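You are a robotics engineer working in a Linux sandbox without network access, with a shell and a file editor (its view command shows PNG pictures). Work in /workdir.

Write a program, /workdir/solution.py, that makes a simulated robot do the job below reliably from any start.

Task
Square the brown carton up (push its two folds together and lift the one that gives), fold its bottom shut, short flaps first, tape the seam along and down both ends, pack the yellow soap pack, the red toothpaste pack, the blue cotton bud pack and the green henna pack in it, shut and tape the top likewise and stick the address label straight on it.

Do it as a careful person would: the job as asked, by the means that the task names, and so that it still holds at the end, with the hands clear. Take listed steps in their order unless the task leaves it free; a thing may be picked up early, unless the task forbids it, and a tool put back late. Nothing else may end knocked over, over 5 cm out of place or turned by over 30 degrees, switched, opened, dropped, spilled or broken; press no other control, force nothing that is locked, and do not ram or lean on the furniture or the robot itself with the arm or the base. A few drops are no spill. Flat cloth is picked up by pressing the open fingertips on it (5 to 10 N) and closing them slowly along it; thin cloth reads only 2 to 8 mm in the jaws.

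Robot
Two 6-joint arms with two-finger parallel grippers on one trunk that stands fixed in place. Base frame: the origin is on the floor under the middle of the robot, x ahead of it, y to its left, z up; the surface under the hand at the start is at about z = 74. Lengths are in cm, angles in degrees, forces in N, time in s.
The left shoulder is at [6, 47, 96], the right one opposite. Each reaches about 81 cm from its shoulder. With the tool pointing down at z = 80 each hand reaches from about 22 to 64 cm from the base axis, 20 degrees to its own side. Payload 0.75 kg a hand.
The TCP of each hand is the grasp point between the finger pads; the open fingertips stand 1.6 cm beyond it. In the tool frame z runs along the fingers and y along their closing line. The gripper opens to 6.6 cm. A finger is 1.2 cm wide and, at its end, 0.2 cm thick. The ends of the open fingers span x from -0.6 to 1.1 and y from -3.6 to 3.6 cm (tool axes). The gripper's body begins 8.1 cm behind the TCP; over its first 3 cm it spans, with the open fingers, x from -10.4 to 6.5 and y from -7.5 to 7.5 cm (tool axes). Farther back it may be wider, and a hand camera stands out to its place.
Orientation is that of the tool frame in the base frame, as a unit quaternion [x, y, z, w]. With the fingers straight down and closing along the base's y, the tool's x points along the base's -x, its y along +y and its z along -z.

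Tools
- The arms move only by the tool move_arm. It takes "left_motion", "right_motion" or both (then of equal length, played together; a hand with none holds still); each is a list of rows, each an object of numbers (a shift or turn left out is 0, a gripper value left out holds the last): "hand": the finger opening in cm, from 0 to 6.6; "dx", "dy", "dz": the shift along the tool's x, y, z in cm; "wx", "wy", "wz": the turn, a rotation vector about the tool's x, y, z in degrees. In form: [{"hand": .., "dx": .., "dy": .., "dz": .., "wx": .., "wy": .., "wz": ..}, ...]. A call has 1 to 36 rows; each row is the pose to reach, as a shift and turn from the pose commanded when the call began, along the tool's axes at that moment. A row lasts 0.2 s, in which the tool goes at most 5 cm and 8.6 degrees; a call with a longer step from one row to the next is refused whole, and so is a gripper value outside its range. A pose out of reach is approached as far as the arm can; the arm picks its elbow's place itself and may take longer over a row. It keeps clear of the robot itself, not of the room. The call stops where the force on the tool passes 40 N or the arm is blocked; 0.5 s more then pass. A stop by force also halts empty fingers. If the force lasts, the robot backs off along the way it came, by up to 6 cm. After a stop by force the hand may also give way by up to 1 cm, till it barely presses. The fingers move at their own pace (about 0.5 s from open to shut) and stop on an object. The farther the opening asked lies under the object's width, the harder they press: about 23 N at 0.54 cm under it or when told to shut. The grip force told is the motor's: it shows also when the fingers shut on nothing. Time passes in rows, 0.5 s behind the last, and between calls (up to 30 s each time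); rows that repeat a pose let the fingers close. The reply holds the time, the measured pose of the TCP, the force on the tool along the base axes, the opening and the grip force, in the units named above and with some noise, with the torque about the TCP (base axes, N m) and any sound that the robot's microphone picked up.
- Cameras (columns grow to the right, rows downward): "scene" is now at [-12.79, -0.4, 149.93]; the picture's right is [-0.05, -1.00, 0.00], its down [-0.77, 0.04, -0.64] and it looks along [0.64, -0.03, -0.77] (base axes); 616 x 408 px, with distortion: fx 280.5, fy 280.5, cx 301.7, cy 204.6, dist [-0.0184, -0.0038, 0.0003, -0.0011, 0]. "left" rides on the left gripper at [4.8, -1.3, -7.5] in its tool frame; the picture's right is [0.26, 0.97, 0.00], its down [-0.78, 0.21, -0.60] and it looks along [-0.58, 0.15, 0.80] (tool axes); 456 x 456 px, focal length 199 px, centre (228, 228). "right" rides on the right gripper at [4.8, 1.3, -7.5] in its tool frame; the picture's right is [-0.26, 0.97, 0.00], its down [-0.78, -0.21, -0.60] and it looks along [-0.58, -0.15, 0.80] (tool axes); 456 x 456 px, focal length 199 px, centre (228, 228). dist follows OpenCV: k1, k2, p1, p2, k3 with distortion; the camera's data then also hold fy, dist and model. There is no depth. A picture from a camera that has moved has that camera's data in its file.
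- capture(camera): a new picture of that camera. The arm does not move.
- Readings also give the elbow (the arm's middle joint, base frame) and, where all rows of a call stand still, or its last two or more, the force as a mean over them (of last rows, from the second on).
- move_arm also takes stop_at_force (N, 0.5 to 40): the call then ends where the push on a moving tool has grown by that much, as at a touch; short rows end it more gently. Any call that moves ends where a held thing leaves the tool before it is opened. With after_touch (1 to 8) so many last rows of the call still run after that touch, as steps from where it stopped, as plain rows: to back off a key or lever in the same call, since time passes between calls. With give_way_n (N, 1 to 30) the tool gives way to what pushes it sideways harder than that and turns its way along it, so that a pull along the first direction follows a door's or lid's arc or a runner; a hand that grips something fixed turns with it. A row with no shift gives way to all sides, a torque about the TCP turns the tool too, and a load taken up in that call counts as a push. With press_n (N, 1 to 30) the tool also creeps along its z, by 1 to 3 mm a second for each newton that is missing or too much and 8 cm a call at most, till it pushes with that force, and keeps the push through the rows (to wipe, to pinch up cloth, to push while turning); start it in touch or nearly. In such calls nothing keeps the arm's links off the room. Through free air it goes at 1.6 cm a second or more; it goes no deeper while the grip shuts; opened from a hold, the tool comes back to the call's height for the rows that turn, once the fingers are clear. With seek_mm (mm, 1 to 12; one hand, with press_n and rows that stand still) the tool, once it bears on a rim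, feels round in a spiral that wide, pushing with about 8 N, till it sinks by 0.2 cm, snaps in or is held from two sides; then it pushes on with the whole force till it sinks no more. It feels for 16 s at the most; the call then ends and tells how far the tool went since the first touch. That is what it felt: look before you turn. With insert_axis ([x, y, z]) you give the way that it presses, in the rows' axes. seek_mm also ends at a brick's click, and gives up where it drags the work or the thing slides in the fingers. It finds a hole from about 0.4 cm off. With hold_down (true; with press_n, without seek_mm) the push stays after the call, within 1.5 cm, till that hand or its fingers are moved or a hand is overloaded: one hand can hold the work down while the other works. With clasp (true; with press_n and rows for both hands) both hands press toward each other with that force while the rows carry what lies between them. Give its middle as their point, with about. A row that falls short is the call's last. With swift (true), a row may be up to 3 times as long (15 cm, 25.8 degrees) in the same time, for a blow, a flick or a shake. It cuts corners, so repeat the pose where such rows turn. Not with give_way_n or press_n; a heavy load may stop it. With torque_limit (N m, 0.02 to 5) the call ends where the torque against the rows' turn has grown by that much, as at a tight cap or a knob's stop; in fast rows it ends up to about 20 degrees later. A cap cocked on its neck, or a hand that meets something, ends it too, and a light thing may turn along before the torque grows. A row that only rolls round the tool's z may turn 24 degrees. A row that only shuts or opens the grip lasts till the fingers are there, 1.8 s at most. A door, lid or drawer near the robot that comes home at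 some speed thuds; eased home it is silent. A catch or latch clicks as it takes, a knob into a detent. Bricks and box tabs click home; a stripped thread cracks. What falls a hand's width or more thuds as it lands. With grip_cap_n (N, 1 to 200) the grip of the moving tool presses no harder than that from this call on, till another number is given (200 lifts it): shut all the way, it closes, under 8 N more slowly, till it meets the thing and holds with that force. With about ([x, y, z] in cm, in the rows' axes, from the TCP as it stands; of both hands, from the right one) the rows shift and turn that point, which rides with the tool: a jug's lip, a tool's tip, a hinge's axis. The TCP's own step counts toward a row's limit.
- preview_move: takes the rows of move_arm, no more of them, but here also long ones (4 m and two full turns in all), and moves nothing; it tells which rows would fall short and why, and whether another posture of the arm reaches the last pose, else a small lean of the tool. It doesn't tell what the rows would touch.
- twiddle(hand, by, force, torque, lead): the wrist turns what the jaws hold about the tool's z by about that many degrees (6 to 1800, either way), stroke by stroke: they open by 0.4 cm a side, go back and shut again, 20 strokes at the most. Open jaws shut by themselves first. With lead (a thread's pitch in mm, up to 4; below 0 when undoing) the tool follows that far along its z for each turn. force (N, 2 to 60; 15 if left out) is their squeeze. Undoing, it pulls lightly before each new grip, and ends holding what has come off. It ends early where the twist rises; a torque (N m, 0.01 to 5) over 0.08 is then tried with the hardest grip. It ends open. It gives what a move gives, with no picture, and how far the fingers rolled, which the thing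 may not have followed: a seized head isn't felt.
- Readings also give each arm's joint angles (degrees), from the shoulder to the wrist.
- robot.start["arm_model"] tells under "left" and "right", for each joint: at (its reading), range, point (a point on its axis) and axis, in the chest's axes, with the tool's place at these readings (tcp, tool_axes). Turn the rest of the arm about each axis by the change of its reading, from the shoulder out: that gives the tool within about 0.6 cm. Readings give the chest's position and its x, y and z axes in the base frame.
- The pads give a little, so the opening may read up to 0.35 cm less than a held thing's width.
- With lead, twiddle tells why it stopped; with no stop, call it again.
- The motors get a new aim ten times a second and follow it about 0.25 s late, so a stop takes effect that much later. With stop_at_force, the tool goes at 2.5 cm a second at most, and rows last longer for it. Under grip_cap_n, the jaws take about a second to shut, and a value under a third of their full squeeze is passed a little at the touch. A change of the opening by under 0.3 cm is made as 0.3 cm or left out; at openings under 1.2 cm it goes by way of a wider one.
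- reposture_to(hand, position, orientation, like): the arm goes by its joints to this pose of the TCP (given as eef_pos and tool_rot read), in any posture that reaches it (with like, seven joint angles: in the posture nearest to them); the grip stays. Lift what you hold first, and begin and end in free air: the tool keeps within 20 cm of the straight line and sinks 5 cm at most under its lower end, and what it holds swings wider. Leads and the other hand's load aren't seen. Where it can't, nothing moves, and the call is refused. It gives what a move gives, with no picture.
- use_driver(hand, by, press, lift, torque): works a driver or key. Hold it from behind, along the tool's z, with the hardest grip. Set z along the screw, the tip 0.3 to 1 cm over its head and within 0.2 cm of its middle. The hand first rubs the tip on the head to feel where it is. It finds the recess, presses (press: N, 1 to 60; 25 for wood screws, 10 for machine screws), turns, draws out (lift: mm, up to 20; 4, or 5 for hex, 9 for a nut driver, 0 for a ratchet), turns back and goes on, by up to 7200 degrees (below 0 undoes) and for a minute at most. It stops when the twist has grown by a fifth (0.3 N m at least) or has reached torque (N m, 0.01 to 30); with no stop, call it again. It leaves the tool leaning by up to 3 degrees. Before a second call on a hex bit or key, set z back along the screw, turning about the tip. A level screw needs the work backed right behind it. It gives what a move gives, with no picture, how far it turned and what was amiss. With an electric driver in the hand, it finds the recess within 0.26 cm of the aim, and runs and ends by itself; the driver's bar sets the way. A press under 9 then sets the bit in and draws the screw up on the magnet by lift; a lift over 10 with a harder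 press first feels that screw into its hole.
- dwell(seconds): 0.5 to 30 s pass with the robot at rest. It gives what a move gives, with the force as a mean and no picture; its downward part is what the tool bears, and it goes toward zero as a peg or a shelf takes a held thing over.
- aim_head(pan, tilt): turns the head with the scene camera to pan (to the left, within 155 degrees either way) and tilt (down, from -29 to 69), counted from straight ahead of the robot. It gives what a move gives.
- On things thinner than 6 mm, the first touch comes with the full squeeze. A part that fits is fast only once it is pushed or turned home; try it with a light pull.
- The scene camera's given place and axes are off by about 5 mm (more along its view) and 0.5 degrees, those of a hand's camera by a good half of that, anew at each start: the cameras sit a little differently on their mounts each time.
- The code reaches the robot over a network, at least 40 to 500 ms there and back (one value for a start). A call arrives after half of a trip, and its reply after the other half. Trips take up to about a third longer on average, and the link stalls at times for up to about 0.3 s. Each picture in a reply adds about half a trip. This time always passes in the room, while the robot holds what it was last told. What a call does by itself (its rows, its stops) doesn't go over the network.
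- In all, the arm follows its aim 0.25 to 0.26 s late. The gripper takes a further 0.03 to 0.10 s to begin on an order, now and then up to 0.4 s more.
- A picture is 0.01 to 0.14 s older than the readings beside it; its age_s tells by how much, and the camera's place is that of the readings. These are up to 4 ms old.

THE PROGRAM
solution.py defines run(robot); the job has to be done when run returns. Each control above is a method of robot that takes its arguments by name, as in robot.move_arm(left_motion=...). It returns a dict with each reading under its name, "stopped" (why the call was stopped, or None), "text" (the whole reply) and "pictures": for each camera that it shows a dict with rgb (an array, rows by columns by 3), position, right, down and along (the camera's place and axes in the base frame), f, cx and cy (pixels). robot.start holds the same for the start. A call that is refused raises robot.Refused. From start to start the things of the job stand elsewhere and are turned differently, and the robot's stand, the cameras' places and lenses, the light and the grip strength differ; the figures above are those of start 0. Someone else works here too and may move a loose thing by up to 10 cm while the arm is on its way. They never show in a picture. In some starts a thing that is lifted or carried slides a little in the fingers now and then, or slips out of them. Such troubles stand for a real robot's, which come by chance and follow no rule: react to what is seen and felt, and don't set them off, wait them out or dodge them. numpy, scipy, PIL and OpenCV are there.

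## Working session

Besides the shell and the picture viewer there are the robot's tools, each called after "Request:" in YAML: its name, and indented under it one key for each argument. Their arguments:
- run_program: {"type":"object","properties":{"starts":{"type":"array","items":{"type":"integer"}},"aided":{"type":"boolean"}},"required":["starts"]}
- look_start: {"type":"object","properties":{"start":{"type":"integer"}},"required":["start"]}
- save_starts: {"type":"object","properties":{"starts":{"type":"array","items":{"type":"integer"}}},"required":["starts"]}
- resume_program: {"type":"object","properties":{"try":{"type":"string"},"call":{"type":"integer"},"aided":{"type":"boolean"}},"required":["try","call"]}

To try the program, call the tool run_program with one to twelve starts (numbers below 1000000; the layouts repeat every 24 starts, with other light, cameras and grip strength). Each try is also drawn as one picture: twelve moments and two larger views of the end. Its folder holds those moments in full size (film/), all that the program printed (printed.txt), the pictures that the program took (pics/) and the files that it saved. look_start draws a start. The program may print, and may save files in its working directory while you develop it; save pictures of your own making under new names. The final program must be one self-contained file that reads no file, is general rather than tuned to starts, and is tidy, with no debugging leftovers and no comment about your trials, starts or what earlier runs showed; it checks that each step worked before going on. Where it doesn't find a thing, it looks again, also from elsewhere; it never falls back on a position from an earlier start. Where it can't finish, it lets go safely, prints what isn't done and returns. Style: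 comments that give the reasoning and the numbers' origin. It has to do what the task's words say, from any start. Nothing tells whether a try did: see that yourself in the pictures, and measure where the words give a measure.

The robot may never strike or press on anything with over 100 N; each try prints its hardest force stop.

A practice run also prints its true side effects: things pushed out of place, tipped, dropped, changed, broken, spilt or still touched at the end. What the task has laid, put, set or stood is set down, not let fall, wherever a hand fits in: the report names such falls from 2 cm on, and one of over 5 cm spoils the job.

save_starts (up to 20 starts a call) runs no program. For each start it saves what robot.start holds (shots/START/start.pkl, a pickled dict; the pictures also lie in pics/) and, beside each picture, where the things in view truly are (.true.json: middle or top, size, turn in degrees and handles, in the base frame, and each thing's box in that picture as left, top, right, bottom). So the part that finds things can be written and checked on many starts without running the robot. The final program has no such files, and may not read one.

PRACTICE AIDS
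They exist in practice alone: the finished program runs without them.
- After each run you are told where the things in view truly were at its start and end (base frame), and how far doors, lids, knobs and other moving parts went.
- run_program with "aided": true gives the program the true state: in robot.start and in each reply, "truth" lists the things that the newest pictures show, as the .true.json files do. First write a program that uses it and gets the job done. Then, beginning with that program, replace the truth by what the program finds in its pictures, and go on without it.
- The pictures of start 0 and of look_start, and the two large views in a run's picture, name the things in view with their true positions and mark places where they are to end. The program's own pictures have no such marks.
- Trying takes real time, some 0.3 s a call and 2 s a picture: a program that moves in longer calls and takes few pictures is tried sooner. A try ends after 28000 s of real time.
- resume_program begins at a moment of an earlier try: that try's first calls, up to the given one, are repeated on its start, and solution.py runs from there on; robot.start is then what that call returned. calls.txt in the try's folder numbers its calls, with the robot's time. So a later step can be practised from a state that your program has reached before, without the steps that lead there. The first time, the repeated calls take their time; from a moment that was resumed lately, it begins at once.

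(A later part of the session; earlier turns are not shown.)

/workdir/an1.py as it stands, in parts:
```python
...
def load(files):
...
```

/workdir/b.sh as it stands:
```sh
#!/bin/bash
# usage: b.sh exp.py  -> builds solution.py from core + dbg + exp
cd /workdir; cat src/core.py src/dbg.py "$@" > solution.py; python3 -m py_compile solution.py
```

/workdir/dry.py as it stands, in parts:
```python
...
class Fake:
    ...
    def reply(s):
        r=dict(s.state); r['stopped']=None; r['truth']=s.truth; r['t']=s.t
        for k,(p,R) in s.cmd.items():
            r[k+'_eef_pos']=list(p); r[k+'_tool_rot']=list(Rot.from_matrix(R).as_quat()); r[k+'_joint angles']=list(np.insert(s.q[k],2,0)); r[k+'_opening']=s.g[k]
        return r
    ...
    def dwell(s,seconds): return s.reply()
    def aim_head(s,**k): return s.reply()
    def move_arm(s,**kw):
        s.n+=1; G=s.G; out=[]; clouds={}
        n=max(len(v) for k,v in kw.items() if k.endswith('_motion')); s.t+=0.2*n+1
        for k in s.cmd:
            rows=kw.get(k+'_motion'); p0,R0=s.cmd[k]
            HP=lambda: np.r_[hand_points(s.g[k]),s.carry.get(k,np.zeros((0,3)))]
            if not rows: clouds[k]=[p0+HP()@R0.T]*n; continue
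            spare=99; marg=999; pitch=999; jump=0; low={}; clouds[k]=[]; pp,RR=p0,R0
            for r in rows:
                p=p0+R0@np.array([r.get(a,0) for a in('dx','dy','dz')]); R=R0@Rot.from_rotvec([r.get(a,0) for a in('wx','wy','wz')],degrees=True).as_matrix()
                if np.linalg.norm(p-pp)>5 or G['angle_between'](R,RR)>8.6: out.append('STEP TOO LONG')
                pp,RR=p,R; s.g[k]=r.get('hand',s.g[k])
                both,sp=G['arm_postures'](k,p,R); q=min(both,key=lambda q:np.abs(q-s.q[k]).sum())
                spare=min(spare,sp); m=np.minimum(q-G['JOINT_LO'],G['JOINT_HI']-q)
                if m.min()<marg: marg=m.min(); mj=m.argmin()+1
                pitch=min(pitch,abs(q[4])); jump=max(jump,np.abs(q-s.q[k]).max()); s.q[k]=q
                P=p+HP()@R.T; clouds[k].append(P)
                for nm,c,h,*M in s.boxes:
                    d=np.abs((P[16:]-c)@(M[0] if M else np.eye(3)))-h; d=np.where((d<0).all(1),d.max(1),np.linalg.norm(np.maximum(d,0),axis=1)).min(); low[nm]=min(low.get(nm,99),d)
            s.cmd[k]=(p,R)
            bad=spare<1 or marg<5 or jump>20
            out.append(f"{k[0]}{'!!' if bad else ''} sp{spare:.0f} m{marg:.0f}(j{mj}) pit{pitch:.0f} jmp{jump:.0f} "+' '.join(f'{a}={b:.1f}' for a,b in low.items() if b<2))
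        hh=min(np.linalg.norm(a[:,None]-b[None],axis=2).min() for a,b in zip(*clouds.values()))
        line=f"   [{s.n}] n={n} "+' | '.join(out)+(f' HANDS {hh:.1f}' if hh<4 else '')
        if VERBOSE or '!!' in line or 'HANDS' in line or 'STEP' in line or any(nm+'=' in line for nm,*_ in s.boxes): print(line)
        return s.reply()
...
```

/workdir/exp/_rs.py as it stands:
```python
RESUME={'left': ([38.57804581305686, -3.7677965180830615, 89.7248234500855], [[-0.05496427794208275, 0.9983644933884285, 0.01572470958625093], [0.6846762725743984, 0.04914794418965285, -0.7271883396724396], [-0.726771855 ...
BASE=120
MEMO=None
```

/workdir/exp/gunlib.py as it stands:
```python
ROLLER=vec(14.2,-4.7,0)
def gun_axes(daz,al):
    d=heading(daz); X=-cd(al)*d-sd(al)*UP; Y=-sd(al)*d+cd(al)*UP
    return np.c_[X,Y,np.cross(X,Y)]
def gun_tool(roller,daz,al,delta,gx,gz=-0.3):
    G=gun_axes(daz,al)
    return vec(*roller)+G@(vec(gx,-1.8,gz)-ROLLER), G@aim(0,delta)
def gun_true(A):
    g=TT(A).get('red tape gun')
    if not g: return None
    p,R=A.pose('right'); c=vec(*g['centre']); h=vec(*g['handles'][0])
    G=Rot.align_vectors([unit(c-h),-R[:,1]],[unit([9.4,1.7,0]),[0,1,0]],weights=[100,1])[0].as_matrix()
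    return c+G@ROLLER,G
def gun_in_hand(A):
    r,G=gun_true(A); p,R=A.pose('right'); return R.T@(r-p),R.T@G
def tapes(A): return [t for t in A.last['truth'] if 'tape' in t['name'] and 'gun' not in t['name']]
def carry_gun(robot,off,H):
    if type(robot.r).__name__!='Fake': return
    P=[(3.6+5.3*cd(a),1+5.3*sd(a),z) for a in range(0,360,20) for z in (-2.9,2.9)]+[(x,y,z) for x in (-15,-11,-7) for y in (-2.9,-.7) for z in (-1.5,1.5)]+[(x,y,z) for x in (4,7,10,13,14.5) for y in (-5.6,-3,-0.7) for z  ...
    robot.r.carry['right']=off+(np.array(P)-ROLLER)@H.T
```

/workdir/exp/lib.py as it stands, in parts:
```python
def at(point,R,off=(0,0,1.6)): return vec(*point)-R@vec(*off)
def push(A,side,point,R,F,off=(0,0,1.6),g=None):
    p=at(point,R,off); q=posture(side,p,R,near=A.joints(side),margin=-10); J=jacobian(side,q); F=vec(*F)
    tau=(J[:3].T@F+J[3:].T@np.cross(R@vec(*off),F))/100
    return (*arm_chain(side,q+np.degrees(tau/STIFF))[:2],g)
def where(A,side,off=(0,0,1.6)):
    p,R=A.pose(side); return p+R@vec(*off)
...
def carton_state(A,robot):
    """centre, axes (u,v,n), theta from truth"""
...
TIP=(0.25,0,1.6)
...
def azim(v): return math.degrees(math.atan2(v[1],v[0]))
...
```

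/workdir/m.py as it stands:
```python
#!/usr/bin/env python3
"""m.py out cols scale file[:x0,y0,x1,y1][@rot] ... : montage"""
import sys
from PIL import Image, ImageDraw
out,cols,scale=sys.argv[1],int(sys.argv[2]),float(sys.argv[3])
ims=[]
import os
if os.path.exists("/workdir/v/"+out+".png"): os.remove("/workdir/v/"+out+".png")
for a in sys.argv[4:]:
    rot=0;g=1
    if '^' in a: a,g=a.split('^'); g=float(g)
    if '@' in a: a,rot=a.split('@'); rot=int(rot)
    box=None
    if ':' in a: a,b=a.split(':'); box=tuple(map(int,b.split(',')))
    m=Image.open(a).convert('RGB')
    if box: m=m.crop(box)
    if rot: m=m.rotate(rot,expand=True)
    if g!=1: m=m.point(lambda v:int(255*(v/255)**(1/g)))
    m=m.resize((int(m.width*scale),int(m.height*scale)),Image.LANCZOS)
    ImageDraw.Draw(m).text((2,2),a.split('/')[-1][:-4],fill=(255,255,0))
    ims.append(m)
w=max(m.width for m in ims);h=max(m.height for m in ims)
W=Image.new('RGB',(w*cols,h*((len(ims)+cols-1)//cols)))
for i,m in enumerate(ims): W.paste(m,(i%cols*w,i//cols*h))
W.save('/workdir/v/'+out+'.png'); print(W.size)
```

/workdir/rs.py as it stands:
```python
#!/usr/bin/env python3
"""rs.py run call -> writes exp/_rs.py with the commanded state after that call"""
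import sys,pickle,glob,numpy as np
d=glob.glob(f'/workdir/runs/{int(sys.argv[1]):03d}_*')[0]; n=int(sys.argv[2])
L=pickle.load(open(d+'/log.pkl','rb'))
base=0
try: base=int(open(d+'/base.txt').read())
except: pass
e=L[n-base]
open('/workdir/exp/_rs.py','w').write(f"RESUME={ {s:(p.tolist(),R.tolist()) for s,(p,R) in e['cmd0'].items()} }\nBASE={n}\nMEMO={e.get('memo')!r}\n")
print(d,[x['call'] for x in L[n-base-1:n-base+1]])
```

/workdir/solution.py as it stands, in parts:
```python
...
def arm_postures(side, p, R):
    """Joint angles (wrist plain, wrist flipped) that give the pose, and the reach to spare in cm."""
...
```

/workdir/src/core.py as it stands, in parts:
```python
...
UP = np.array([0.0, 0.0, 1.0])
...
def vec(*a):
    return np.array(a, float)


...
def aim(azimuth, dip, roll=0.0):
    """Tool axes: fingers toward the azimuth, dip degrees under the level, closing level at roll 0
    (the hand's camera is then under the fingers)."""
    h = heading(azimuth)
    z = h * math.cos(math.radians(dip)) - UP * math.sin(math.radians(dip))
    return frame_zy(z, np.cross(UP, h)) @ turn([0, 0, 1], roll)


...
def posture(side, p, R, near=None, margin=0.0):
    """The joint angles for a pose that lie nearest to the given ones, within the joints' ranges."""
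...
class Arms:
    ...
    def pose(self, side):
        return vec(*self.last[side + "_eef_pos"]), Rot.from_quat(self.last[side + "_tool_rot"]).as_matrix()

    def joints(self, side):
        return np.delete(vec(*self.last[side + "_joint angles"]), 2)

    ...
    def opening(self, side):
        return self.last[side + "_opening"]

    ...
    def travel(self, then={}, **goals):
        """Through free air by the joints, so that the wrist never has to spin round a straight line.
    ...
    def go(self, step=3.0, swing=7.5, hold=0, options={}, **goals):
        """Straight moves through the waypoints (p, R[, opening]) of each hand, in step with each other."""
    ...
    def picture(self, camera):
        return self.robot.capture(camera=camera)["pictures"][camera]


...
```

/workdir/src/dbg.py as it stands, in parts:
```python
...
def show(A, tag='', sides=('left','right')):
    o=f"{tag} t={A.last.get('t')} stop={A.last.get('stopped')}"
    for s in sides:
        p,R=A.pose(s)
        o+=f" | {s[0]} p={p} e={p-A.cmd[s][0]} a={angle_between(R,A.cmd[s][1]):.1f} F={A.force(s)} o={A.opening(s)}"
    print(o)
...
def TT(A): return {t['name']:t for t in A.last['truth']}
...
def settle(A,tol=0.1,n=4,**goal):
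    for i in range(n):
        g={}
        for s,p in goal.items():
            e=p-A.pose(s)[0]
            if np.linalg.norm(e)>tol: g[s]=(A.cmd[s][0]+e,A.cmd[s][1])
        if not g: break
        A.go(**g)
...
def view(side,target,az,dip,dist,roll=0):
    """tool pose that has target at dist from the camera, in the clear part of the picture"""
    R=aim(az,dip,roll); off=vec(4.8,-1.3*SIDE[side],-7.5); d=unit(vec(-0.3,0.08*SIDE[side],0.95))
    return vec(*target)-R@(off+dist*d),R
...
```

Request:
resume_program:
  try: "runs/041_start2"
  call: 120
  aided: true

```text
start 2: the program ran to its end; ended at 251 s after 14 calls; force stops 0; side effects: pk gun is still touched; parcel back bottom is still touched; picture: runs/042_start2/film.png
truly, at the start (base frame, cm): brown carton middle [42.7, 1.5, 74.2], turned -90.0 degrees; yellow soap pack middle [35.3, 21.8, 76.4], turned 0.0 degrees; brown carton inside top [38.5, 1.5, 81.8], turned -90.0 degrees; red toothpaste pack middle [37.6, 30.8, 76.4], turned 0.0 degrees; blue cotton bud pack middle [52.8, 30.8, 76.6], turned 0.0 degrees; green henna pack middle [50.3, 21.8, 76.5], turned 0.0 degrees; address label middle [47.3, -48.0, 82.3], turned -90.0 degrees; beige parts board middle [43.8, 25.8, 74.4], turned -90.0 degrees; brown carton back bottom flap middle [34.1, -13.5, 75.1], turned to 0.0 degrees (shut 90.0, open 0.0); brown carton back wall middle [42.7, -13.5, 75.1], turned to 178.0 degrees (shut 90.0, open 0.0); brown carton front bottom flap middle [34.1, 1.5, 74.2], turned to 0.0 degrees (shut 90.0, open 0.0); brown carton left bottom flap middle [34.5, 5.0, 74.8], turned to 0.0 degrees (shut 90.0, open 0.0); brown carton left wall middle [42.7, 5.0, 74.8], turned to 2.0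 degrees (shut 90.0, open 0.0); brown carton back top flap middle [51.4, -13.5, 75.1], turned to 0.0 degrees (shut 90.0, open 0.0); brown carton front top flap middle [51.4, 1.5, 74.2], turned to 0.0 degrees (shut 90.0, open 0.0); brown carton left top flap middle [51.0, 5.0, 74.8], turned to 0.0 degrees (shut 90.0, open 0.0)
truly, at the end (base frame, cm): brown carton middle [32.1, -15.3, 86.4], turned -28.0 degrees; yellow soap pack middle [35.4, 22.1, 76.4], turned 0.0 degrees; brown carton inside top [35.7, -8.5, 90.6], turned -28.0 degrees; red toothpaste pack middle [37.6, 30.8, 76.4], turned 0.0 degrees; blue cotton bud pack middle [52.8, 30.8, 76.6], turned 0.0 degrees; green henna pack middle [50.3, 21.8, 76.5], turned 0.0 degrees; address label middle [47.3, -48.0, 82.3], turned -90.0 degrees; brown carton back bottom flap middle [38.1, -5.4, 91.2], turned to 90.5 degrees (shut 90.0, open 0.0); brown carton back wall middle [39.9, -2.1, 86.4], turned to 92.5 degrees (shut 90.0, open 0.0); red tape gun middle [17.7, 1.4, 110.8], turned -28.0 degrees; brown carton right bottom flap middle [42.6, -12.1, 90.4], turned to 96.5 degrees (shut 90.0, open 0.0); brown carton front bottom flap middle [33.9, -11.9, 91.2], turned to 90.5 degrees (shut 90.0, open 0.0); brown carton back top flap middle [39.9, -2.1, 77.8], turned to 0.6 degrees (shut 90.0, open 0.0); brown carton front top flap middle [32.1, -15.2, 77.8], turned to 1.5 degrees (shut 90.0, open 0.0); carton leaflet middle [72.8, -6.0, 87.3], turned -90.0 degrees; beige parts board middle [43.8, 25.8, 74.4], turned -90.0 degrees
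truly, parts that move: brown carton back bottom flap turns from 90 (shut) to 0 (open) degrees: 0 at the start, 0 to 90.5 on the way, 90.5 at the end; brown carton back wall turns from 90 (shut) to 0 (open) degrees: 178 at the start, 92.5 to 178 on the way, 92.5 at the end; brown carton front bottom flap turns from 90 (shut) to 0 (open) degrees: 0 at the start, 0 to 90.6 on the way, 90.5 at the end; brown carton left bottom flap turns from 90 (shut) to 0 (open) degrees: 0 at the start, 0 to 104.2 on the way, 104.2 at the end; brown carton left wall turns from 90 (shut) to 0 (open) degrees: 2 at the start, 2 to 87.5 on the way, 87.5 at the end; brown carton back top flap turns from 90 (shut) to 0 (open) degrees: 0 at the start, 0 to 2.9 on the way, 0.6 at the end; brown carton front top flap turns from 90 (shut) to 0 (open) degrees: 0 at the start, 0 to 1.5 on the way, 1.5 at the end; brown carton left top flap turns from 90 (shut) to 0 (open) degrees: 0 at the start, 0 to 0 on the way, -0 at the end
carton [36.  -8.4 86.4] u [0.88, -0.48, -0.0] v [-0.0, 0.0, -1.0] 87.5 res 0.2 bbf=90 btf=2 bw=92 fbf=91 lbf=104 ltf=-0 lw=88 rbf=96
start  [12.3 -0.1 -7.8] m [12.3 -0.1 -7.8] al 19 [32.0, -15.0, 86.4] None
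28  [12.2 -0.7 -7.9] m [12.  -0.2 -7.7] al 28 [32.1, -15.2, 86.4] None
36  [12.1 -0.7 -7.7] m [11.9 -0.2 -7.6] al 36 [32.1, -15.2, 86.4] None
44  [12.3 -0.8 -7.6] m [11.9 -0.3 -7.4] al 44 [32.1, -15.3, 86.4] None
48  [14.  -1.1 -6.9] m [13.5 -0.7 -6.8] al 48 [32.1, -15.3, 86.4] None
52  [15.4 -1.3 -6.9] m [15.2 -0.8 -6.9] al 51 [32.1, -15.3, 86.4] None
58  [17.  -0.7 -6.8] m [16.8 -0.8 -6.9] al 57 [32.1, -15.3, 86.4] None
up  [17.5 -0.2  4.5] m [17.4 -0.5  4.3] al 59 [32.1, -15.3, 86.4] snap
```

```bash
cd /workdir; python3 m.py t 3 3 $(for f in $(ls runs/042_start2/pics/*scene.png | tail -3); do echo $f:250,180,390,330; done)
```

```text
(1260, 450)
```

View /workdir/v/t.png

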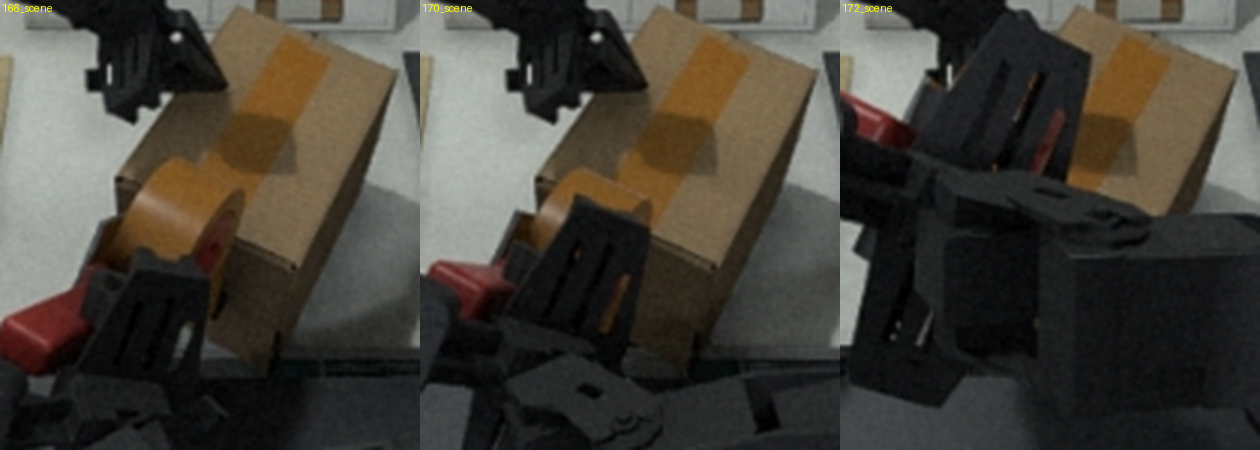

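```bash
cd /workdir
grep -il goal shots/2/pics/*.json start0/pics/*; python3 - <<'EOF'
import json,glob
for f in glob.glob('shots/2/pics/*scene*.true.json'):
    d=json.load(open(f)); 
    for t in (d if isinstance(d,list) else d.get('things',d)): 
        if 'carton' not in t['name'] or 'inside' in t['name']: print(t)
EOF
tail -3 runs/042_start2/calls.txt
```

```text
{'name': 'yellow soap pack', 'centre': [35.3, 21.8, 76.4], 'size': [8.5, 5.2, 3.2], 'yaw': 0.0, 'tilt': 0, 'foot_top_z': [74.8, 78.0], 'box': [216, 251, 241, 284]}
{'name': 'brown carton inside', 'top': [38.5, 1.5, 81.8], 'size': [20.8, 13.8], 'yaw': -90.0}
{'name': 'red toothpaste pack', 'centre': [37.6, 30.8, 76.4], 'size': [13.5, 3.8, 3.2], 'yaw': 0.0, 'tilt': 0, 'foot_top_z': [74.8, 78.0], 'box': [184, 237, 212, 284]}
{'name': 'blue cotton bud pack', 'centre': [52.8, 30.8, 76.6], 'size': [8.0, 5.0, 3.6], 'yaw': 0.0, 'tilt': 0, 'foot_top_z': [74.8, 78.4], 'box': [199, 205, 223, 232]}
{'name': 'green henna pack', 'centre': [50.3, 21.8, 76.5], 'size': [10.0, 5.0, 3.4], 'yaw': 0.0, 'tilt': 0, 'foot_top_z': [74.8, 78.2], 'box': [227, 211, 249, 242]}
{'name': 'address label', 'centre': [47.3, -48.0, 82.3], 'size': [7.6, 11.4, 0.0], 'yaw': -90.0, 'tilt': 0, 'foot_top_z': [82.2, 82.4], 'box': [457, 212, 497, 244]}
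{'name': 'beige parts board', 'centre': [43.8, 25.8, 74.4], 'size': [20.0, 30.0, 0.8], 'yaw': -90.0, 'tilt': 0, 'foot_top_z': [74.0, 74.8], 'box': [174, 209, 262, 293]}
132 248.1 s capture
133 249.5 s dwell
134 250.7 s dwell
```

```bash
cd /workdir; cat > exp/e25.py <<'EOF'
def exp(A,robot):
    fake=type(robot.r).__name__=='Fake'
    A.picture('scene'); A.last=robot.dwell(seconds=0.5)
    off,H=vec(12.5,3.5,14.2),aim(0,38,180).T
    if not fake: off,H=gun_in_hand(A)
    carry_gun(robot,off,H)
    A.go(left=[(A.cmd['left'][0]+vec(0,4,4),None),(A.cmd['left'][0]+vec(0,18,6),None)])
    R=H.T; P=vec(43.8,-34.2,77.7)+ROLLER
    G=gun_axes(152,70)
    A.travel(right=[(at(vec(33,-22,104),G@H.T,off),G@H.T),(at(P+12*UP,R,off),R)]); A.go(step=1,right=(at(P-0.3*UP,R,off),R))
    A.go(hold=2,right=(None,None,5)); A.go(right=(A.cmd['right'][0]-4*R[:,2]+8*UP,R))
    if fake: robot.r.carry={}
    L=vec(44,-48,82.3)
    A.travel(right=view('right',L,-70,45,18)); A.picture('right')
    A.travel(right=view('right',L+vec(3,0,0),0,80,20)); A.picture('right')
    R=aim(0,12,90)
    A.travel(right=(vec(35,-48,85),R,4)); A.go(right=(vec(37,-48,82.3),R,4)); settle(A,right=vec(37,-48,82.3)); A.picture('right'); A.picture('scene')
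    A.last=robot.dwell(seconds=0.5); show(A); print(A.joints('right'),TT(A).get('address label')); A.last=robot.dwell(seconds=0.5)
EOF
python3 rs.py 42 133; ./b.sh exp/_rs.py exp/lib.py exp/gunlib.py exp/e25.py; python3 dry.py 42 133 -v 2>&1| grep  '^   \[\|Error\|Reach'
```

```text
/workdir/runs/042_start2 ['dwell', 'dwell']
   [1] n=7 l sp13 m40(j2) pit38 jmp5 
   [2] n=29 r sp7 m28(j3) pit29 jmp6 
   [3] n=13 r sp38 m27(j3) pit31 jmp5 table=-0.1 roll=-2.8 handle=-0.7
   [4] n=3 r sp38 m29(j4) pit52 jmp0 table=-0.1 roll=-0.2 handle=-0.1
   [5] n=4 r sp40 m22(j3) pit35 jmp11 roll=-2.6 handle=-0.4
   [6] n=30 r sp24 m24(j3) pit36 jmp5 
   [7] n=12 r sp22 m55(j2) pit55 jmp11 
   [8] n=27 r!! sp23 m1(j4) pit57 jmp6 
   [9] n=2 r!! sp46 m0(j4) pit106 jmp3 platform=0.9
```

```bash
cd /workdir; python3 - <<'EOF'
import runpy,numpy as np
G=runpy.run_path('solution.py'); globals().update(G)
for x in (38,43):
  for az in (-20,0,20):
    for dip in (10,20,30):
        b,sp=arm_postures('right',vec(x,-48,82.3),aim(az,dip,90)); print(x,az,dip,b[0].round(),b[1].round()[3:])
EOF
```

```text
38 -20 10 [  23.   43.  157. -138.   94.  -77.] [ 42. -94. 103.]
38 -20 20 [  21.   31.  159. -141.   78.  -83.] [ 39. -78.  97.]
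38 -20 30 [  17.   19.  159. -142.   59.  -91.] [ 38. -59.  89.]
38 0 10 [ -5.  46. 161. 175. 106. -92.] [  -5. -106.   88.]
38 0 20 [ -4.  33. 163. 176.  85. -91.] [ -4. -85.  89.]
38 0 30 [ -4.  19. 162. 176.  62. -90.] [ -4. -62.  90.]
38 20 10 [ -30.   42.  155.  131.   91. -103.] [-49. -91.  77.]
38 20 20 [-27.  30. 158. 134.  76. -96.] [-46. -76.  84.]
38 20 30 [-24.  20. 158. 135.  58. -88.] [-45. -58.  92.]
43 -20 10 [  17.   39.  149. -143.   86.  -85.] [ 37. -86.  95.]
43 -20 20 [  16.   30.  150. -144.   70.  -90.] [ 36. -70.  90.]
43 -20 30 [  13.   21.  149. -143.   52.  -97.] [ 37. -52.  83.]
43 0 10 [ -3.  40. 152. 177.  93. -91.] [ -3. -93.  89.]
43 0 20 [ -3.  30. 154. 177.  73. -90.] [ -3. -73.  90.]
43 0 30 [ -3.  20. 153. 177.  53. -90.] [ -3. -53.  90.]
43 20 10 [-23.  39. 148. 138.  85. -94.] [-42. -85.  86.]
43 20 20 [-21.  30. 149. 139.  69. -89.] [-41. -69.  91.]
43 20 30 [-18.  21. 148. 137.  52. -82.] [-43. -52.  98.]
```

```bash
cd /workdir; python3 - <<'EOF'
s=open('exp/e25.py').read()
s=s.replace("R=aim(0,12,90)","R=aim(0,20,90)").replace("vec(35,-48,85)","vec(37.5,-48,87)").replace("vec(37,-48,82.3)","vec(38.5,-48,83.5)")
open('exp/e25.py','w').write(s)
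EOF
./b.sh exp/_rs.py exp/lib.py exp/gunlib.py exp/e25.py; python3 dry.py 42 133 -v 2>&1| grep  '^   \[\|Error\|Reach' | tail -2
```

```text
   [8] n=15 r sp24 m11(j3) pit3 jmp8 
   [9] n=2 r sp46 m13(j3) pit76 jmp8 
```

Request:
resume_program:
  try: "runs/042_start2"
  call: 133
  aided: true

```text
start 2: the program ran to its end; ended at 287 s after 21 calls; force stops 0; side effects: none; picture: runs/043_start2/film.png
truly, at the start (base frame, cm): brown carton middle [42.7, 1.5, 74.2], turned -90.0 degrees; yellow soap pack middle [35.3, 21.8, 76.4], turned 0.0 degrees; brown carton inside top [38.5, 1.5, 81.8], turned -90.0 degrees; red toothpaste pack middle [37.6, 30.8, 76.4], turned 0.0 degrees; blue cotton bud pack middle [52.8, 30.8, 76.6], turned 0.0 degrees; green henna pack middle [50.3, 21.8, 76.5], turned 0.0 degrees; address label middle [47.3, -48.0, 82.3], turned -90.0 degrees; beige parts board middle [43.8, 25.8, 74.4], turned -90.0 degrees; brown carton back bottom flap middle [34.1, -13.5, 75.1], turned to 0.0 degrees (shut 90.0, open 0.0); brown carton back wall middle [42.7, -13.5, 75.1], turned to 178.0 degrees (shut 90.0, open 0.0); brown carton front bottom flap middle [34.1, 1.5, 74.2], turned to 0.0 degrees (shut 90.0, open 0.0); brown carton left bottom flap middle [34.5, 5.0, 74.8], turned to 0.0 degrees (shut 90.0, open 0.0); brown carton left wall middle [42.7, 5.0, 74.8], turned to 2.0 degrees (shut 90.0, open 0.0); brown carton back top flap middle [51.4, -13.5, 75.1], turned to 0.0 degrees (shut 90.0, open 0.0); brown carton front top flap middle [51.4, 1.5, 74.2], turned to 0.0 degrees (shut 90.0, open 0.0); brown carton left top flap middle [51.0, 5.0, 74.8], turned to 0.0 degrees (shut 90.0, open 0.0)
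truly, at the end (base frame, cm): brown carton middle [33.3, -12.1, 86.4], turned -23.0 degrees; yellow soap pack middle [35.4, 22.1, 76.4], turned 0.0 degrees; brown carton inside top [36.3, -5.0, 90.6], turned -23.0 degrees; red toothpaste pack middle [37.6, 30.8, 76.4], turned 0.0 degrees; blue cotton bud pack middle [52.8, 30.8, 76.6], turned 0.0 degrees; green henna pack middle [50.3, 21.8, 76.5], turned 0.0 degrees; address label middle [47.3, -48.0, 82.3], turned -90.0 degrees; black parts board middle [43.8, -41.0, 74.4], turned -90.0 degrees; label feeder middle [49.9, -48.0, 78.5], turned -90.0 degrees; brown carton back wall middle [39.9, 1.8, 86.4], turned to 92.5 degrees (shut 90.0, open 0.0); brown carton back bottom flap middle [38.4, -1.7, 91.2], turned to 90.5 degrees (shut 90.0, open 0.0); red tape gun middle [43.3, -34.4, 77.7], turned 2.0 degrees; brown carton left bottom flap middle [29.7, -2.3, 89.9], turned to 104.0 degrees (shut 90.0, open 0.0); brown carton left wall middle [26.3, -0.7, 86.4], turned to 87.5 degrees (shut 90.0, open 0.0); brown carton back top flap middle [39.9, 1.8, 77.8], turned to 0.8 degrees (shut 90.0, open 0.0); brown carton front bottom flap middle [34.8, -8.6, 91.2], turned to 90.5 degrees (shut 90.0, open 0.0)
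truly, parts that move: brown carton back bottom flap turns from 90 (shut) to 0 (open) degrees: 0 at the start, 0 to 90.5 on the way, 90.5 at the end; brown carton back wall turns from 90 (shut) to 0 (open) degrees: 178 at the start, 92.5 to 178 on the way, 92.5 at the end; brown carton front bottom flap turns from 90 (shut) to 0 (open) degrees: 0 at the start, 0 to 90.6 on the way, 90.5 at the end; brown carton left bottom flap turns from 90 (shut) to 0 (open) degrees: 0 at the start, 0 to 104.2 on the way, 104 at the end; brown carton left wall turns from 90 (shut) to 0 (open) degrees: 2 at the start, 2 to 87.5 on the way, 87.5 at the end; brown carton back top flap turns from 90 (shut) to 0 (open) degrees: 0 at the start, 0 to 2.1 on the way, 0.8 at the end; brown carton front top flap turns from 90 (shut) to 0 (open) degrees: 0 at the start, 0 to 1.5 on the way, 1.5 at the end; brown carton left top flap turns from 90 (shut) to 0 (open) degrees: 0 at the start, 0 to 0 on the way, -0 at the end
 t=286.2 stop=None | l p=[38.7 14.5 95.6] e=[ 0.2  0.2 -0.1] a=0.6 F=[ 2.6 -1.8 -2. ] o=0.0 | r p=[ 38.4 -47.9  83.6] e=[-0.2  0.2 -0.1] a=0.2 F=[ 5.4  0.9 -6.7] o=4.02
[ -1.6   0.3 150.4   0.7  -6.2  36.8] {'name': 'address label', 'centre': [47.3, -48.0, 82.3], 'size': [7.6, 11.4, 0.0], 'yaw': -90.0, 'tilt': 0, 'foot_top_z': [82.2, 82.4]}
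```

```bash
cd /workdir; python3 m.py t 2 1.2 $(ls runs/043_start2/pics/*right.png | tail -3) $(ls runs/043_start2/pics/*scene.png | tail -1):160,0,616,408
```

```text
(1094, 1094)
```

View /workdir/v/t.png

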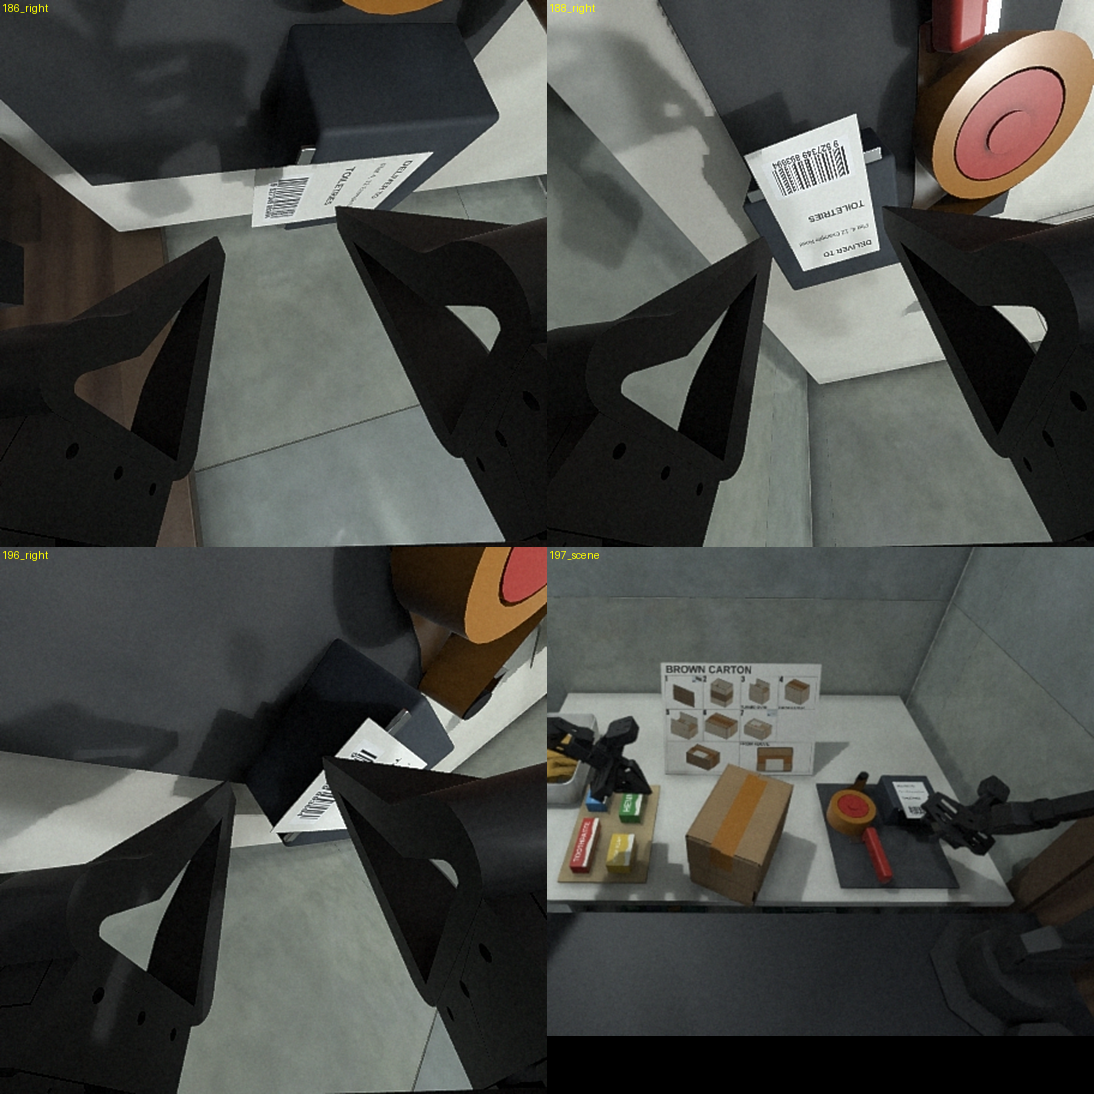

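```bash
cd /workdir; python3 - <<'EOF'
import pickle,numpy as np
L=pickle.load(open('runs/043_start2/log.pkl','rb'))
for e in L:
    if e['call']=='move_arm': print(e['n'],len(e['args'].get('right_motion',[])),e['right_eef_pos'],e['right_joint angles'],e['stopped'],[(k,e[k]) for k in e if 'reach' in k or 'lean' in k],[t['centre'] for t in e['truth'] if t['name']=='brown carton'])
EOF
```

```text
3 0 [14.74, 4.07, 114.46] [97.5, 18.3, 0.0, 64.4, -50.9, 81.1, 22.1] None [] [[33.3, -12.1, 86.4]]
4 29 [38.76, -35.47, 88.77] [27.6, -5.1, 0.0, 152.1, -138.2, 22.1, -26.8] None [] [[33.3, -12.1, 86.4]]
5 13 [38.72, -35.74, 77.07] [27.5, 28.5, 0.0, 151.6, -160.9, 51.6, 0.7] None [] [[33.3, -12.1, 86.4]]
6 3 [38.87, -35.48, 76.85] [27.4, 29.2, 0.0, 151.1, -161.8, 51.7, 0.7] None [] [[33.3, -12.1, 86.4]]
7 4 [36.11, -35.98, 86.99] [30.4, -4.1, 0.0, 158.0, -143.1, 28.6, -19.0] None [] [[33.3, -12.1, 86.4]]
8 31 [41.56, -41.29, 88.75] [31.6, 15.7, 0.0, 116.9, -48.2, 67.4, 129.1] None [] [[33.3, -12.1, 86.4]]
10 12 [43.26, -47.61, 92.51] [-1.3, 2.7, 0.0, 113.8, 0.9, 54.8, -1.7] None [] [[33.3, -12.1, 86.4]]
12 15 [45.55, -48.58, 85.37] [-2.7, 6.5, 0.0, 135.3, 17.3, 2.3, 18.7] None [('right hand out of reach, approached as far as the arm can', "row 7 (row 7: the arm can't take that pose from this posture; short by 0.5 cm and 4.0 degrees)")] [[33.3, -12.1, 86.4]]
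13 9 [45.48, -48.69, 85.28] [-2.6, 6.5, 0.0, 135.8, 18.0, 1.4, 18.8] None [('right hand out of reach, approached as far as the arm can', "row 1 (row 1: the arm can't take that pose from this posture; short by 0.8 cm and 6.0 degrees)")] [[33.3, -12.1, 86.4]]
14 3 [44.87, -48.62, 84.83] [-2.6, 6.6, 0.0, 136.7, 20.9, 1.1, 15.9] None [('right hand out of reach, approached as far as the arm can', "row 1 (row 1: the arm can't take that pose from this posture; short by 1.8 cm and 0.0 degrees)")] [[33.3, -12.1, 86.4]]
15 3 [44.42, -48.61, 84.65] [-2.6, 6.2, 0.0, 137.7, 21.8, 0.7, 15.0] None [('right hand out of reach, approached as far as the arm can', "row 1 (row 1: the arm can't take that pose from this posture; short by 1.6 cm and 0.0 degrees)")] [[33.3, -12.1, 86.4]]
16 3 [38.4, -47.94, 83.38] [-1.5, 0.7, 0.0, 150.2, 2.0, -6.1, 35.8] None [] [[33.3, -12.1, 86.4]]
17 1 [38.4, -47.91, 83.56] [-1.6, 0.4, 0.0, 150.4, 0.7, -6.2, 36.8] None [] [[33.3, -12.1, 86.4]]
```

```bash
cd /workdir
cat >> exp/lib.py <<'EOF'
def repost(A,side,p,R,q=None):
    if q is None: q=posture(side,p,R,near=A.joints(side))
    A.last=A.robot.reposture_to(hand=side,position=list(map(float,p)),orientation=list(map(float,Rot.from_matrix(R).as_quat())),like=list(map(float,np.insert(q,2,0))))
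    A.cmd[side]=(vec(*p),R)
EOF
python3 - <<'EOF'
s=open('dry.py').read()
s=s.replace("    def move_arm(s,**kw):","""    def reposture_to(s,hand,position,orientation,like):
        s.cmd[hand]=(np.array(position),Rot.from_quat(orientation).as_matrix()); s.q[hand]=np.delete(np.array(like),2); s.t+=5; return s.reply()
    def move_arm(s,**kw):""")
open('dry.py','w').write(s)
EOF
cat > exp/e26.py <<'EOF'
def exp(A,robot):
    fake=type(robot.r).__name__=='Fake'
    def lab(tag): print(tag,A.last['stopped'],A.last.get('heard'),{k:v for k,v in TT(A).get('address label',{}).items() if k!='name'},A.pose('right')[0],A.opening('right'))
    c,M,th=carton_state(A,robot); u=M[:,0]; n=np.cross(UP,u); top=c+5.15*UP
    R=aim(0,20,90); t0=A.last['t']
    A.go(right=(vec(37,-48,92),None)); t0=A.last['t']
    repost(A,'right',vec(37.5,-48,92),R); print(A.last['t']-t0,A.joints('right')); show(A,sides=['right'])
    P=vec(43.3,-48,82.3)
    A.go(right=(at(P-4*vec(1,0,0),R),R,3)); settle(A,right=at(P-4*vec(1,0,0),R)); A.picture('right')
    A.go(step=1,right=(A.cmd['right'][0]+vec(4,0,0),R)); lab('at'); A.picture('right')
    A.go(hold=3,right=(None,None,0)); lab('shut'); A.picture('right')
    p=A.cmd['right'][0]
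    for dx,dz in ((-1,2),(-3,5),(-4,9)): A.go(step=0.7,right=(p+vec(dx,0,dz),R)); lab(dz)
    A.picture('right'); A.picture('scene')
    A.last=robot.dwell(seconds=0.5); lab('end'); A.last=robot.dwell(seconds=0.5)
EOF
tail -3 runs/043_start2/calls.txt; python3 rs.py 43 153; ./b.sh exp/_rs.py exp/lib.py exp/gunlib.py exp/e26.py; python3 dry.py 43 153 -v 2>&1| grep  '^   \[\|Error\|Reach'
```

```text
152 284.9 s capture
153 286.2 s dwell
154 287.4 s dwell
/workdir/runs/043_start2 ['dwell', 'dwell']
   [1] n=3 r sp38 m28(j3) pit2 jmp8 
   [2] n=4 r sp46 m11(j3) pit58 jmp10 
   [3] n=4 r sp42 m16(j3) pit75 jmp3 
   [4] n=4 r sp42 m22(j3) pit75 jmp0 
   [5] n=4 r sp43 m19(j3) pit71 jmp2 
   [6] n=6 r sp44 m14(j3) pit64 jmp2 
   [7] n=6 r sp47 m12(j3) pit48 jmp3 
```

Request:
resume_program:
  try: "runs/043_start2"
  call: 153
  aided: true

```text
start 2: the program ran to its end; ended at 308 s after 20 calls; force stops 0; side effects: pk label is still touched; picture: runs/044_start2/film.png
truly, at the start (base frame, cm): brown carton middle [42.7, 1.5, 74.2], turned -90.0 degrees; yellow soap pack middle [35.3, 21.8, 76.4], turned 0.0 degrees; brown carton inside top [38.5, 1.5, 81.8], turned -90.0 degrees; red toothpaste pack middle [37.6, 30.8, 76.4], turned 0.0 degrees; blue cotton bud pack middle [52.8, 30.8, 76.6], turned 0.0 degrees; green henna pack middle [50.3, 21.8, 76.5], turned 0.0 degrees; address label middle [47.3, -48.0, 82.3], turned -90.0 degrees; beige parts board middle [43.8, 25.8, 74.4], turned -90.0 degrees; brown carton back bottom flap middle [34.1, -13.5, 75.1], turned to 0.0 degrees (shut 90.0, open 0.0); brown carton back wall middle [42.7, -13.5, 75.1], turned to 178.0 degrees (shut 90.0, open 0.0); brown carton front bottom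 flap middle [34.1, 1.5, 74.2], turned to 0.0 degrees (shut 90.0, open 0.0); brown carton left bottom flap middle [34.5, 5.0, 74.8], turned to 0.0 degrees (shut 90.0, open 0.0); brown carton left wall middle [42.7, 5.0, 74.8], turned to 2.0 degrees (shut 90.0, open 0.0); brown carton back top flap middle [51.4, -13.5, 75.1], turned to 0.0 degrees (shut 90.0, open 0.0); brown carton front top flap middle [51.4, 1.5, 74.2], turned to 0.0 degrees (shut 90.0, open 0.0); brown carton left top flap middle [51.0, 5.0, 74.8], turned to 0.0 degrees (shut 90.0, open 0.0)
truly, at the end (base frame, cm): brown carton middle [33.3, -12.1, 86.4], turned -23.0 degrees; yellow soap pack middle [35.4, 22.1, 76.4], turned 0.0 degrees; brown carton inside top [36.3, -5.0, 90.6], turned -23.0 degrees; red toothpaste pack middle [37.6, 30.8, 76.4], turned 0.0 degrees; blue cotton bud pack middle [52.8, 30.8, 76.6], turned 0.0 degrees; green henna pack middle [50.3, 21.8, 76.5], turned 0.0 degrees; address label middle [43.0, -47.9, 89.1], turned -91.0 degrees; brown carton back wall middle [39.9, 1.8, 86.4], turned to 92.5 degrees (shut 90.0, open 0.0); brown carton back bottom flap middle [38.4, -1.7, 91.2], turned to 90.5 degrees (shut 90.0, open 0.0); label feeder middle [49.9, -48.0, 78.5], turned -90.0 degrees; brown carton left bottom flap middle [29.7, -2.3, 89.9], turned to 104.0 degrees (shut 90.0, open 0.0); black parts board middle [43.8, -41.0, 74.4], turned -90.0 degrees; brown carton left wall middle [26.3, -0.7, 86.4], turned to 87.5 degrees (shut 90.0, open 0.0); brown carton back top flap middle [39.9, 1.8, 77.8], turned to 0.8 degrees (shut 90.0, open 0.0); red tape gun middle [43.2, -34.5, 77.7], turned 2.0 degrees; brown carton front bottom flap middle [34.8, -8.6, 91.2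], turned to 90.5 degrees (shut 90.0, open 0.0)
truly, parts that move: brown carton back bottom flap turns from 90 (shut) to 0 (open) degrees: 0 at the start, 0 to 90.5 on the way, 90.5 at the end; brown carton back wall turns from 90 (shut) to 0 (open) degrees: 178 at the start, 92.5 to 178 on the way, 92.5 at the end; brown carton front bottom flap turns from 90 (shut) to 0 (open) degrees: 0 at the start, 0 to 90.5 on the way, 90.5 at the end; brown carton left bottom flap turns from 90 (shut) to 0 (open) degrees: 0 at the start, 0 to 104 on the way, 104 at the end; brown carton left wall turns from 90 (shut) to 0 (open) degrees: 2 at the start, 2 to 87.5 on the way, 87.5 at the end; brown carton back top flap turns from 90 (shut) to 0 (open) degrees: 0 at the start, 0 to 0.8 on the way, 0.8 at the end; brown carton front top flap turns from 90 (shut) to 0 (open) degrees: 0 at the start, 0 to 1.5 on the way, 1.4 at the end; brown carton left top flap turns from 90 (shut) to 0 (open) degrees: 0 at the start, 0 to 0 on the way, 0 at the end
carton [36.6 -5.1 86.4] u [0.92, -0.39, 0.0] v [0.0, -0.0, -1.0] 87.5 res 0.1 bbf=90 btf=1 bw=92 fbf=90 lbf=104 lw=88
2.1999999999999886 [ -4.8  -8.8 166.1  -6.4 -46.9  92.7]
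 t=289.8 stop=None | r p=[ 37.5 -48.   91.9] e=[ 0.   0.  -0.1] a=0.6 F=[0.4 0.6 7.8] o=4.05
at None None {'centre': [47.3, -48.0, 82.3], 'size': [7.6, 11.4, 0.0], 'yaw': -90.0, 'tilt': 0, 'foot_top_z': [82.2, 82.4]} [ 41.3 -47.9  82.5] 3.03
shut None None {'centre': [47.4, -48.0, 82.7], 'size': [7.6, 11.4, 0.0], 'yaw': -90.0, 'tilt': 0, 'foot_top_z': [82.3, 83.2]} [ 41.6 -47.9  83. ] 0.12
2 None None {'centre': [46.7, -48.0, 83.6], 'size': [7.6, 11.4, 0.0], 'yaw': -91.0, 'tilt': 13, 'foot_top_z': [82.3, 84.9]} [ 40.9 -47.9  84.6] 0.03
5 None None {'centre': [44.1, -47.9, 85.2], 'size': [7.6, 11.4, 0.0], 'yaw': -91.0, 'tilt': 33, 'foot_top_z': [82.3, 88.1]} [ 39.  -47.9  87.8] 0.03
9 None None {'centre': [43.1, -47.9, 89.2], 'size': [7.6, 11.4, 0.0], 'yaw': -91.0, 'tilt': 34, 'foot_top_z': [86.1, 92.2]} [ 38.  -48.   91.9] 0.03
end None None {'centre': [43.0, -47.9, 89.2], 'size': [7.6, 11.4, 0.0], 'yaw': -91.0, 'tilt': 34, 'foot_top_z': [86.1, 92.2]} [ 37.9 -48.   91.9] 0.03
```

```bash
cd /workdir; python3 m.py t 3 1 $(for f in $(ls runs/044_start2/pics/*right.png | tail -4); do echo $f:60,60,400,400; done) $(ls runs/044_start2/pics/*scene.png | tail -1):276,68,616,408
```

```text
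(1020, 680)
```

View /workdir/v/t.png

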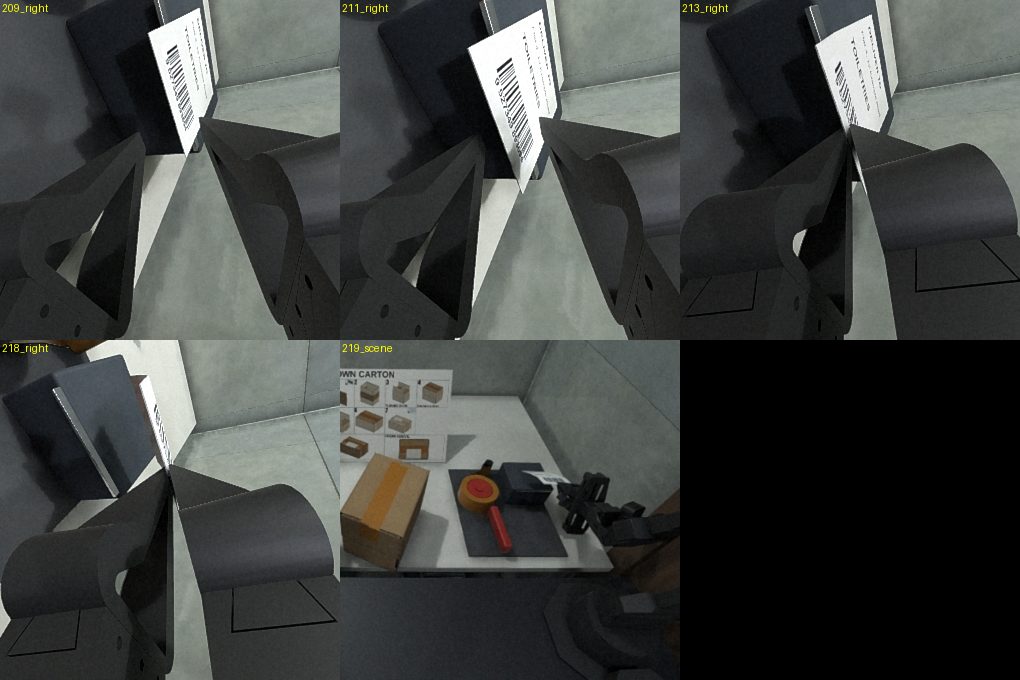

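```bash
cd /workdir
cat > exp/e27.py <<'EOF'
def exp(A,robot):
    fake=type(robot.r).__name__=='Fake'
    c,M,th=carton_state(A,robot); u=M[:,0]; n=np.cross(UP,u); top=c+5.15*UP
    def lab(tag):
        t=TT(A).get('address label')
        if t and not fake: e=vec(*t['centre'])-top; m=where(A,'right')-top; print(tag,A.last['stopped'] or '',A.last.get('heard') or '',vec(e@u,e@n,e[2]),t['yaw'],t['tilt'],vec(*t['foot_top_z'])-top[2],'tip',vec(m@u,m@n,m[2]),TT(A).get('brown carton',{}).get('centre'))
    R=aim(azim(u),14,90); P=top-3.6*n-4*u
    A.go(right=(vec(38,-45,102),None))
    repost(A,'right',at(P+9*UP+u,R),R,arm_postures('right',at(P+9*UP,R),R)[0][0]); print(A.joints('right'))
    RL=aim(azim(u)-55,50); Q=top-3.6*n+2*u
    A.picture('scene'); A.last=robot.dwell(seconds=0.5); lab('above')
    for z,x in ((5,0.8),(3.5,0.5),(2,0.2),(0.7,0)): A.go(step=0.7,right=(at(P+z*UP+x*u,R),R)); lab(z)
    A.picture('right')
    A.travel(left=(at(Q+5*UP,RL,TIP),RL,0)); A.go(step=1,left=push(A,'left',Q,RL,-5*UP,TIP)); lab('press'); A.picture('scene')
    A.go(hold=2,right=(None,None,1)); lab('open'); A.picture('right')
    for x in (1,2,4): A.go(step=0.7,right=(at(P+0.7*UP-x*u,R),R)); lab(-x)
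    A.picture('right')
    A.go(right=(A.cmd['right'][0]+vec(-2,-12,3),R))
    A.go(step=1,left=(at(Q+3*UP,RL,TIP),RL)); lab('lift'); A.picture('scene')
    A.last=robot.dwell(seconds=0.5); A.last=robot.dwell(seconds=0.5)
EOF
tail -3 runs/044_start2/calls.txt; python3 rs.py 44 172; ./b.sh exp/_rs.py exp/lib.py exp/gunlib.py exp/e27.py; python3 dry.py 44 172 -v 2>&1| grep  '^   \[\|Error\|Reach\|^\['
```

```text
171 305.1 s capture
172 306.4 s dwell
173 307.6 s dwell
/workdir/runs/044_start2 ['dwell', 'dwell']
   [1] n=4 r!! sp42 m14(j3) pit13 jmp23 
[  82.7   32.9   81.   -70.7   98.2 -152.7]
   [2] n=6 r sp11 m23(j6) pit95 jmp1 
   [3] n=3 r sp12 m28(j6) pit95 jmp1 
   [4] n=3 r sp12 m30(j6) pit95 jmp1 
   [5] n=2 r sp12 m29(j2) pit94 jmp1 
   [6] n=7 l sp6 m36(j2) pit45 jmp9  HANDS 3.3
   [7] n=7 l sp7 m33(j2) pit38 jmp1  HANDS 1.3
   [8] n=3 r sp12 m29(j2) pit94 jmp0  HANDS 0.9
   [9] n=2 r sp12 m29(j2) pit95 jmp1  HANDS 1.0
   [10] n=2 r sp11 m28(j2) pit96 jmp1  HANDS 1.6
   [11] n=3 r sp11 m27(j2) pit97 jmp1  HANDS 2.1
   [12] n=5 r sp13 m28(j5) pit95 jmp8  HANDS 3.2
   [13] n=5 l sp7 m34(j2) pit39 jmp1 
```

```bash
cd /workdir; python3 - <<'EOF'
s=open('exp/e27.py').read()
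s=s.replace("A.go(right=(vec(38,-45,102),None))","A.go(right=(vec(39,-47,96),None))").replace("repost(A,'right',at(P+9*UP+u,R),R,arm_postures('right',at(P+9*UP,R),R)[0][0]); print(A.joints('right'))","repost(A,'right',vec(32,-25,106),R,arm_postures('right',vec(32,-25,106),R)[0][0]); A.go(right=(at(P+9*UP+u,R),R)); print(A.joints('right'))")
s=s.replace("RL=aim(azim(u)-55,50); Q=top-3.6*n+2*u","RL=aim(azim(u)-70,45); Q=top-2.6*n+4*u")
open('exp/e27.py','w').write(s)
EOF
./b.sh exp/_rs.py exp/lib.py exp/gunlib.py exp/e27.py; python3 dry.py 44 172  2>&1| grep  '^   \[\|Error\|Reach\|^\['
```

```text
[  81.5   32.5   81.8  -71.1   97.1 -152.7]
   [9] n=3 r sp12 m29(j2) pit94 jmp0  HANDS 4.0
```

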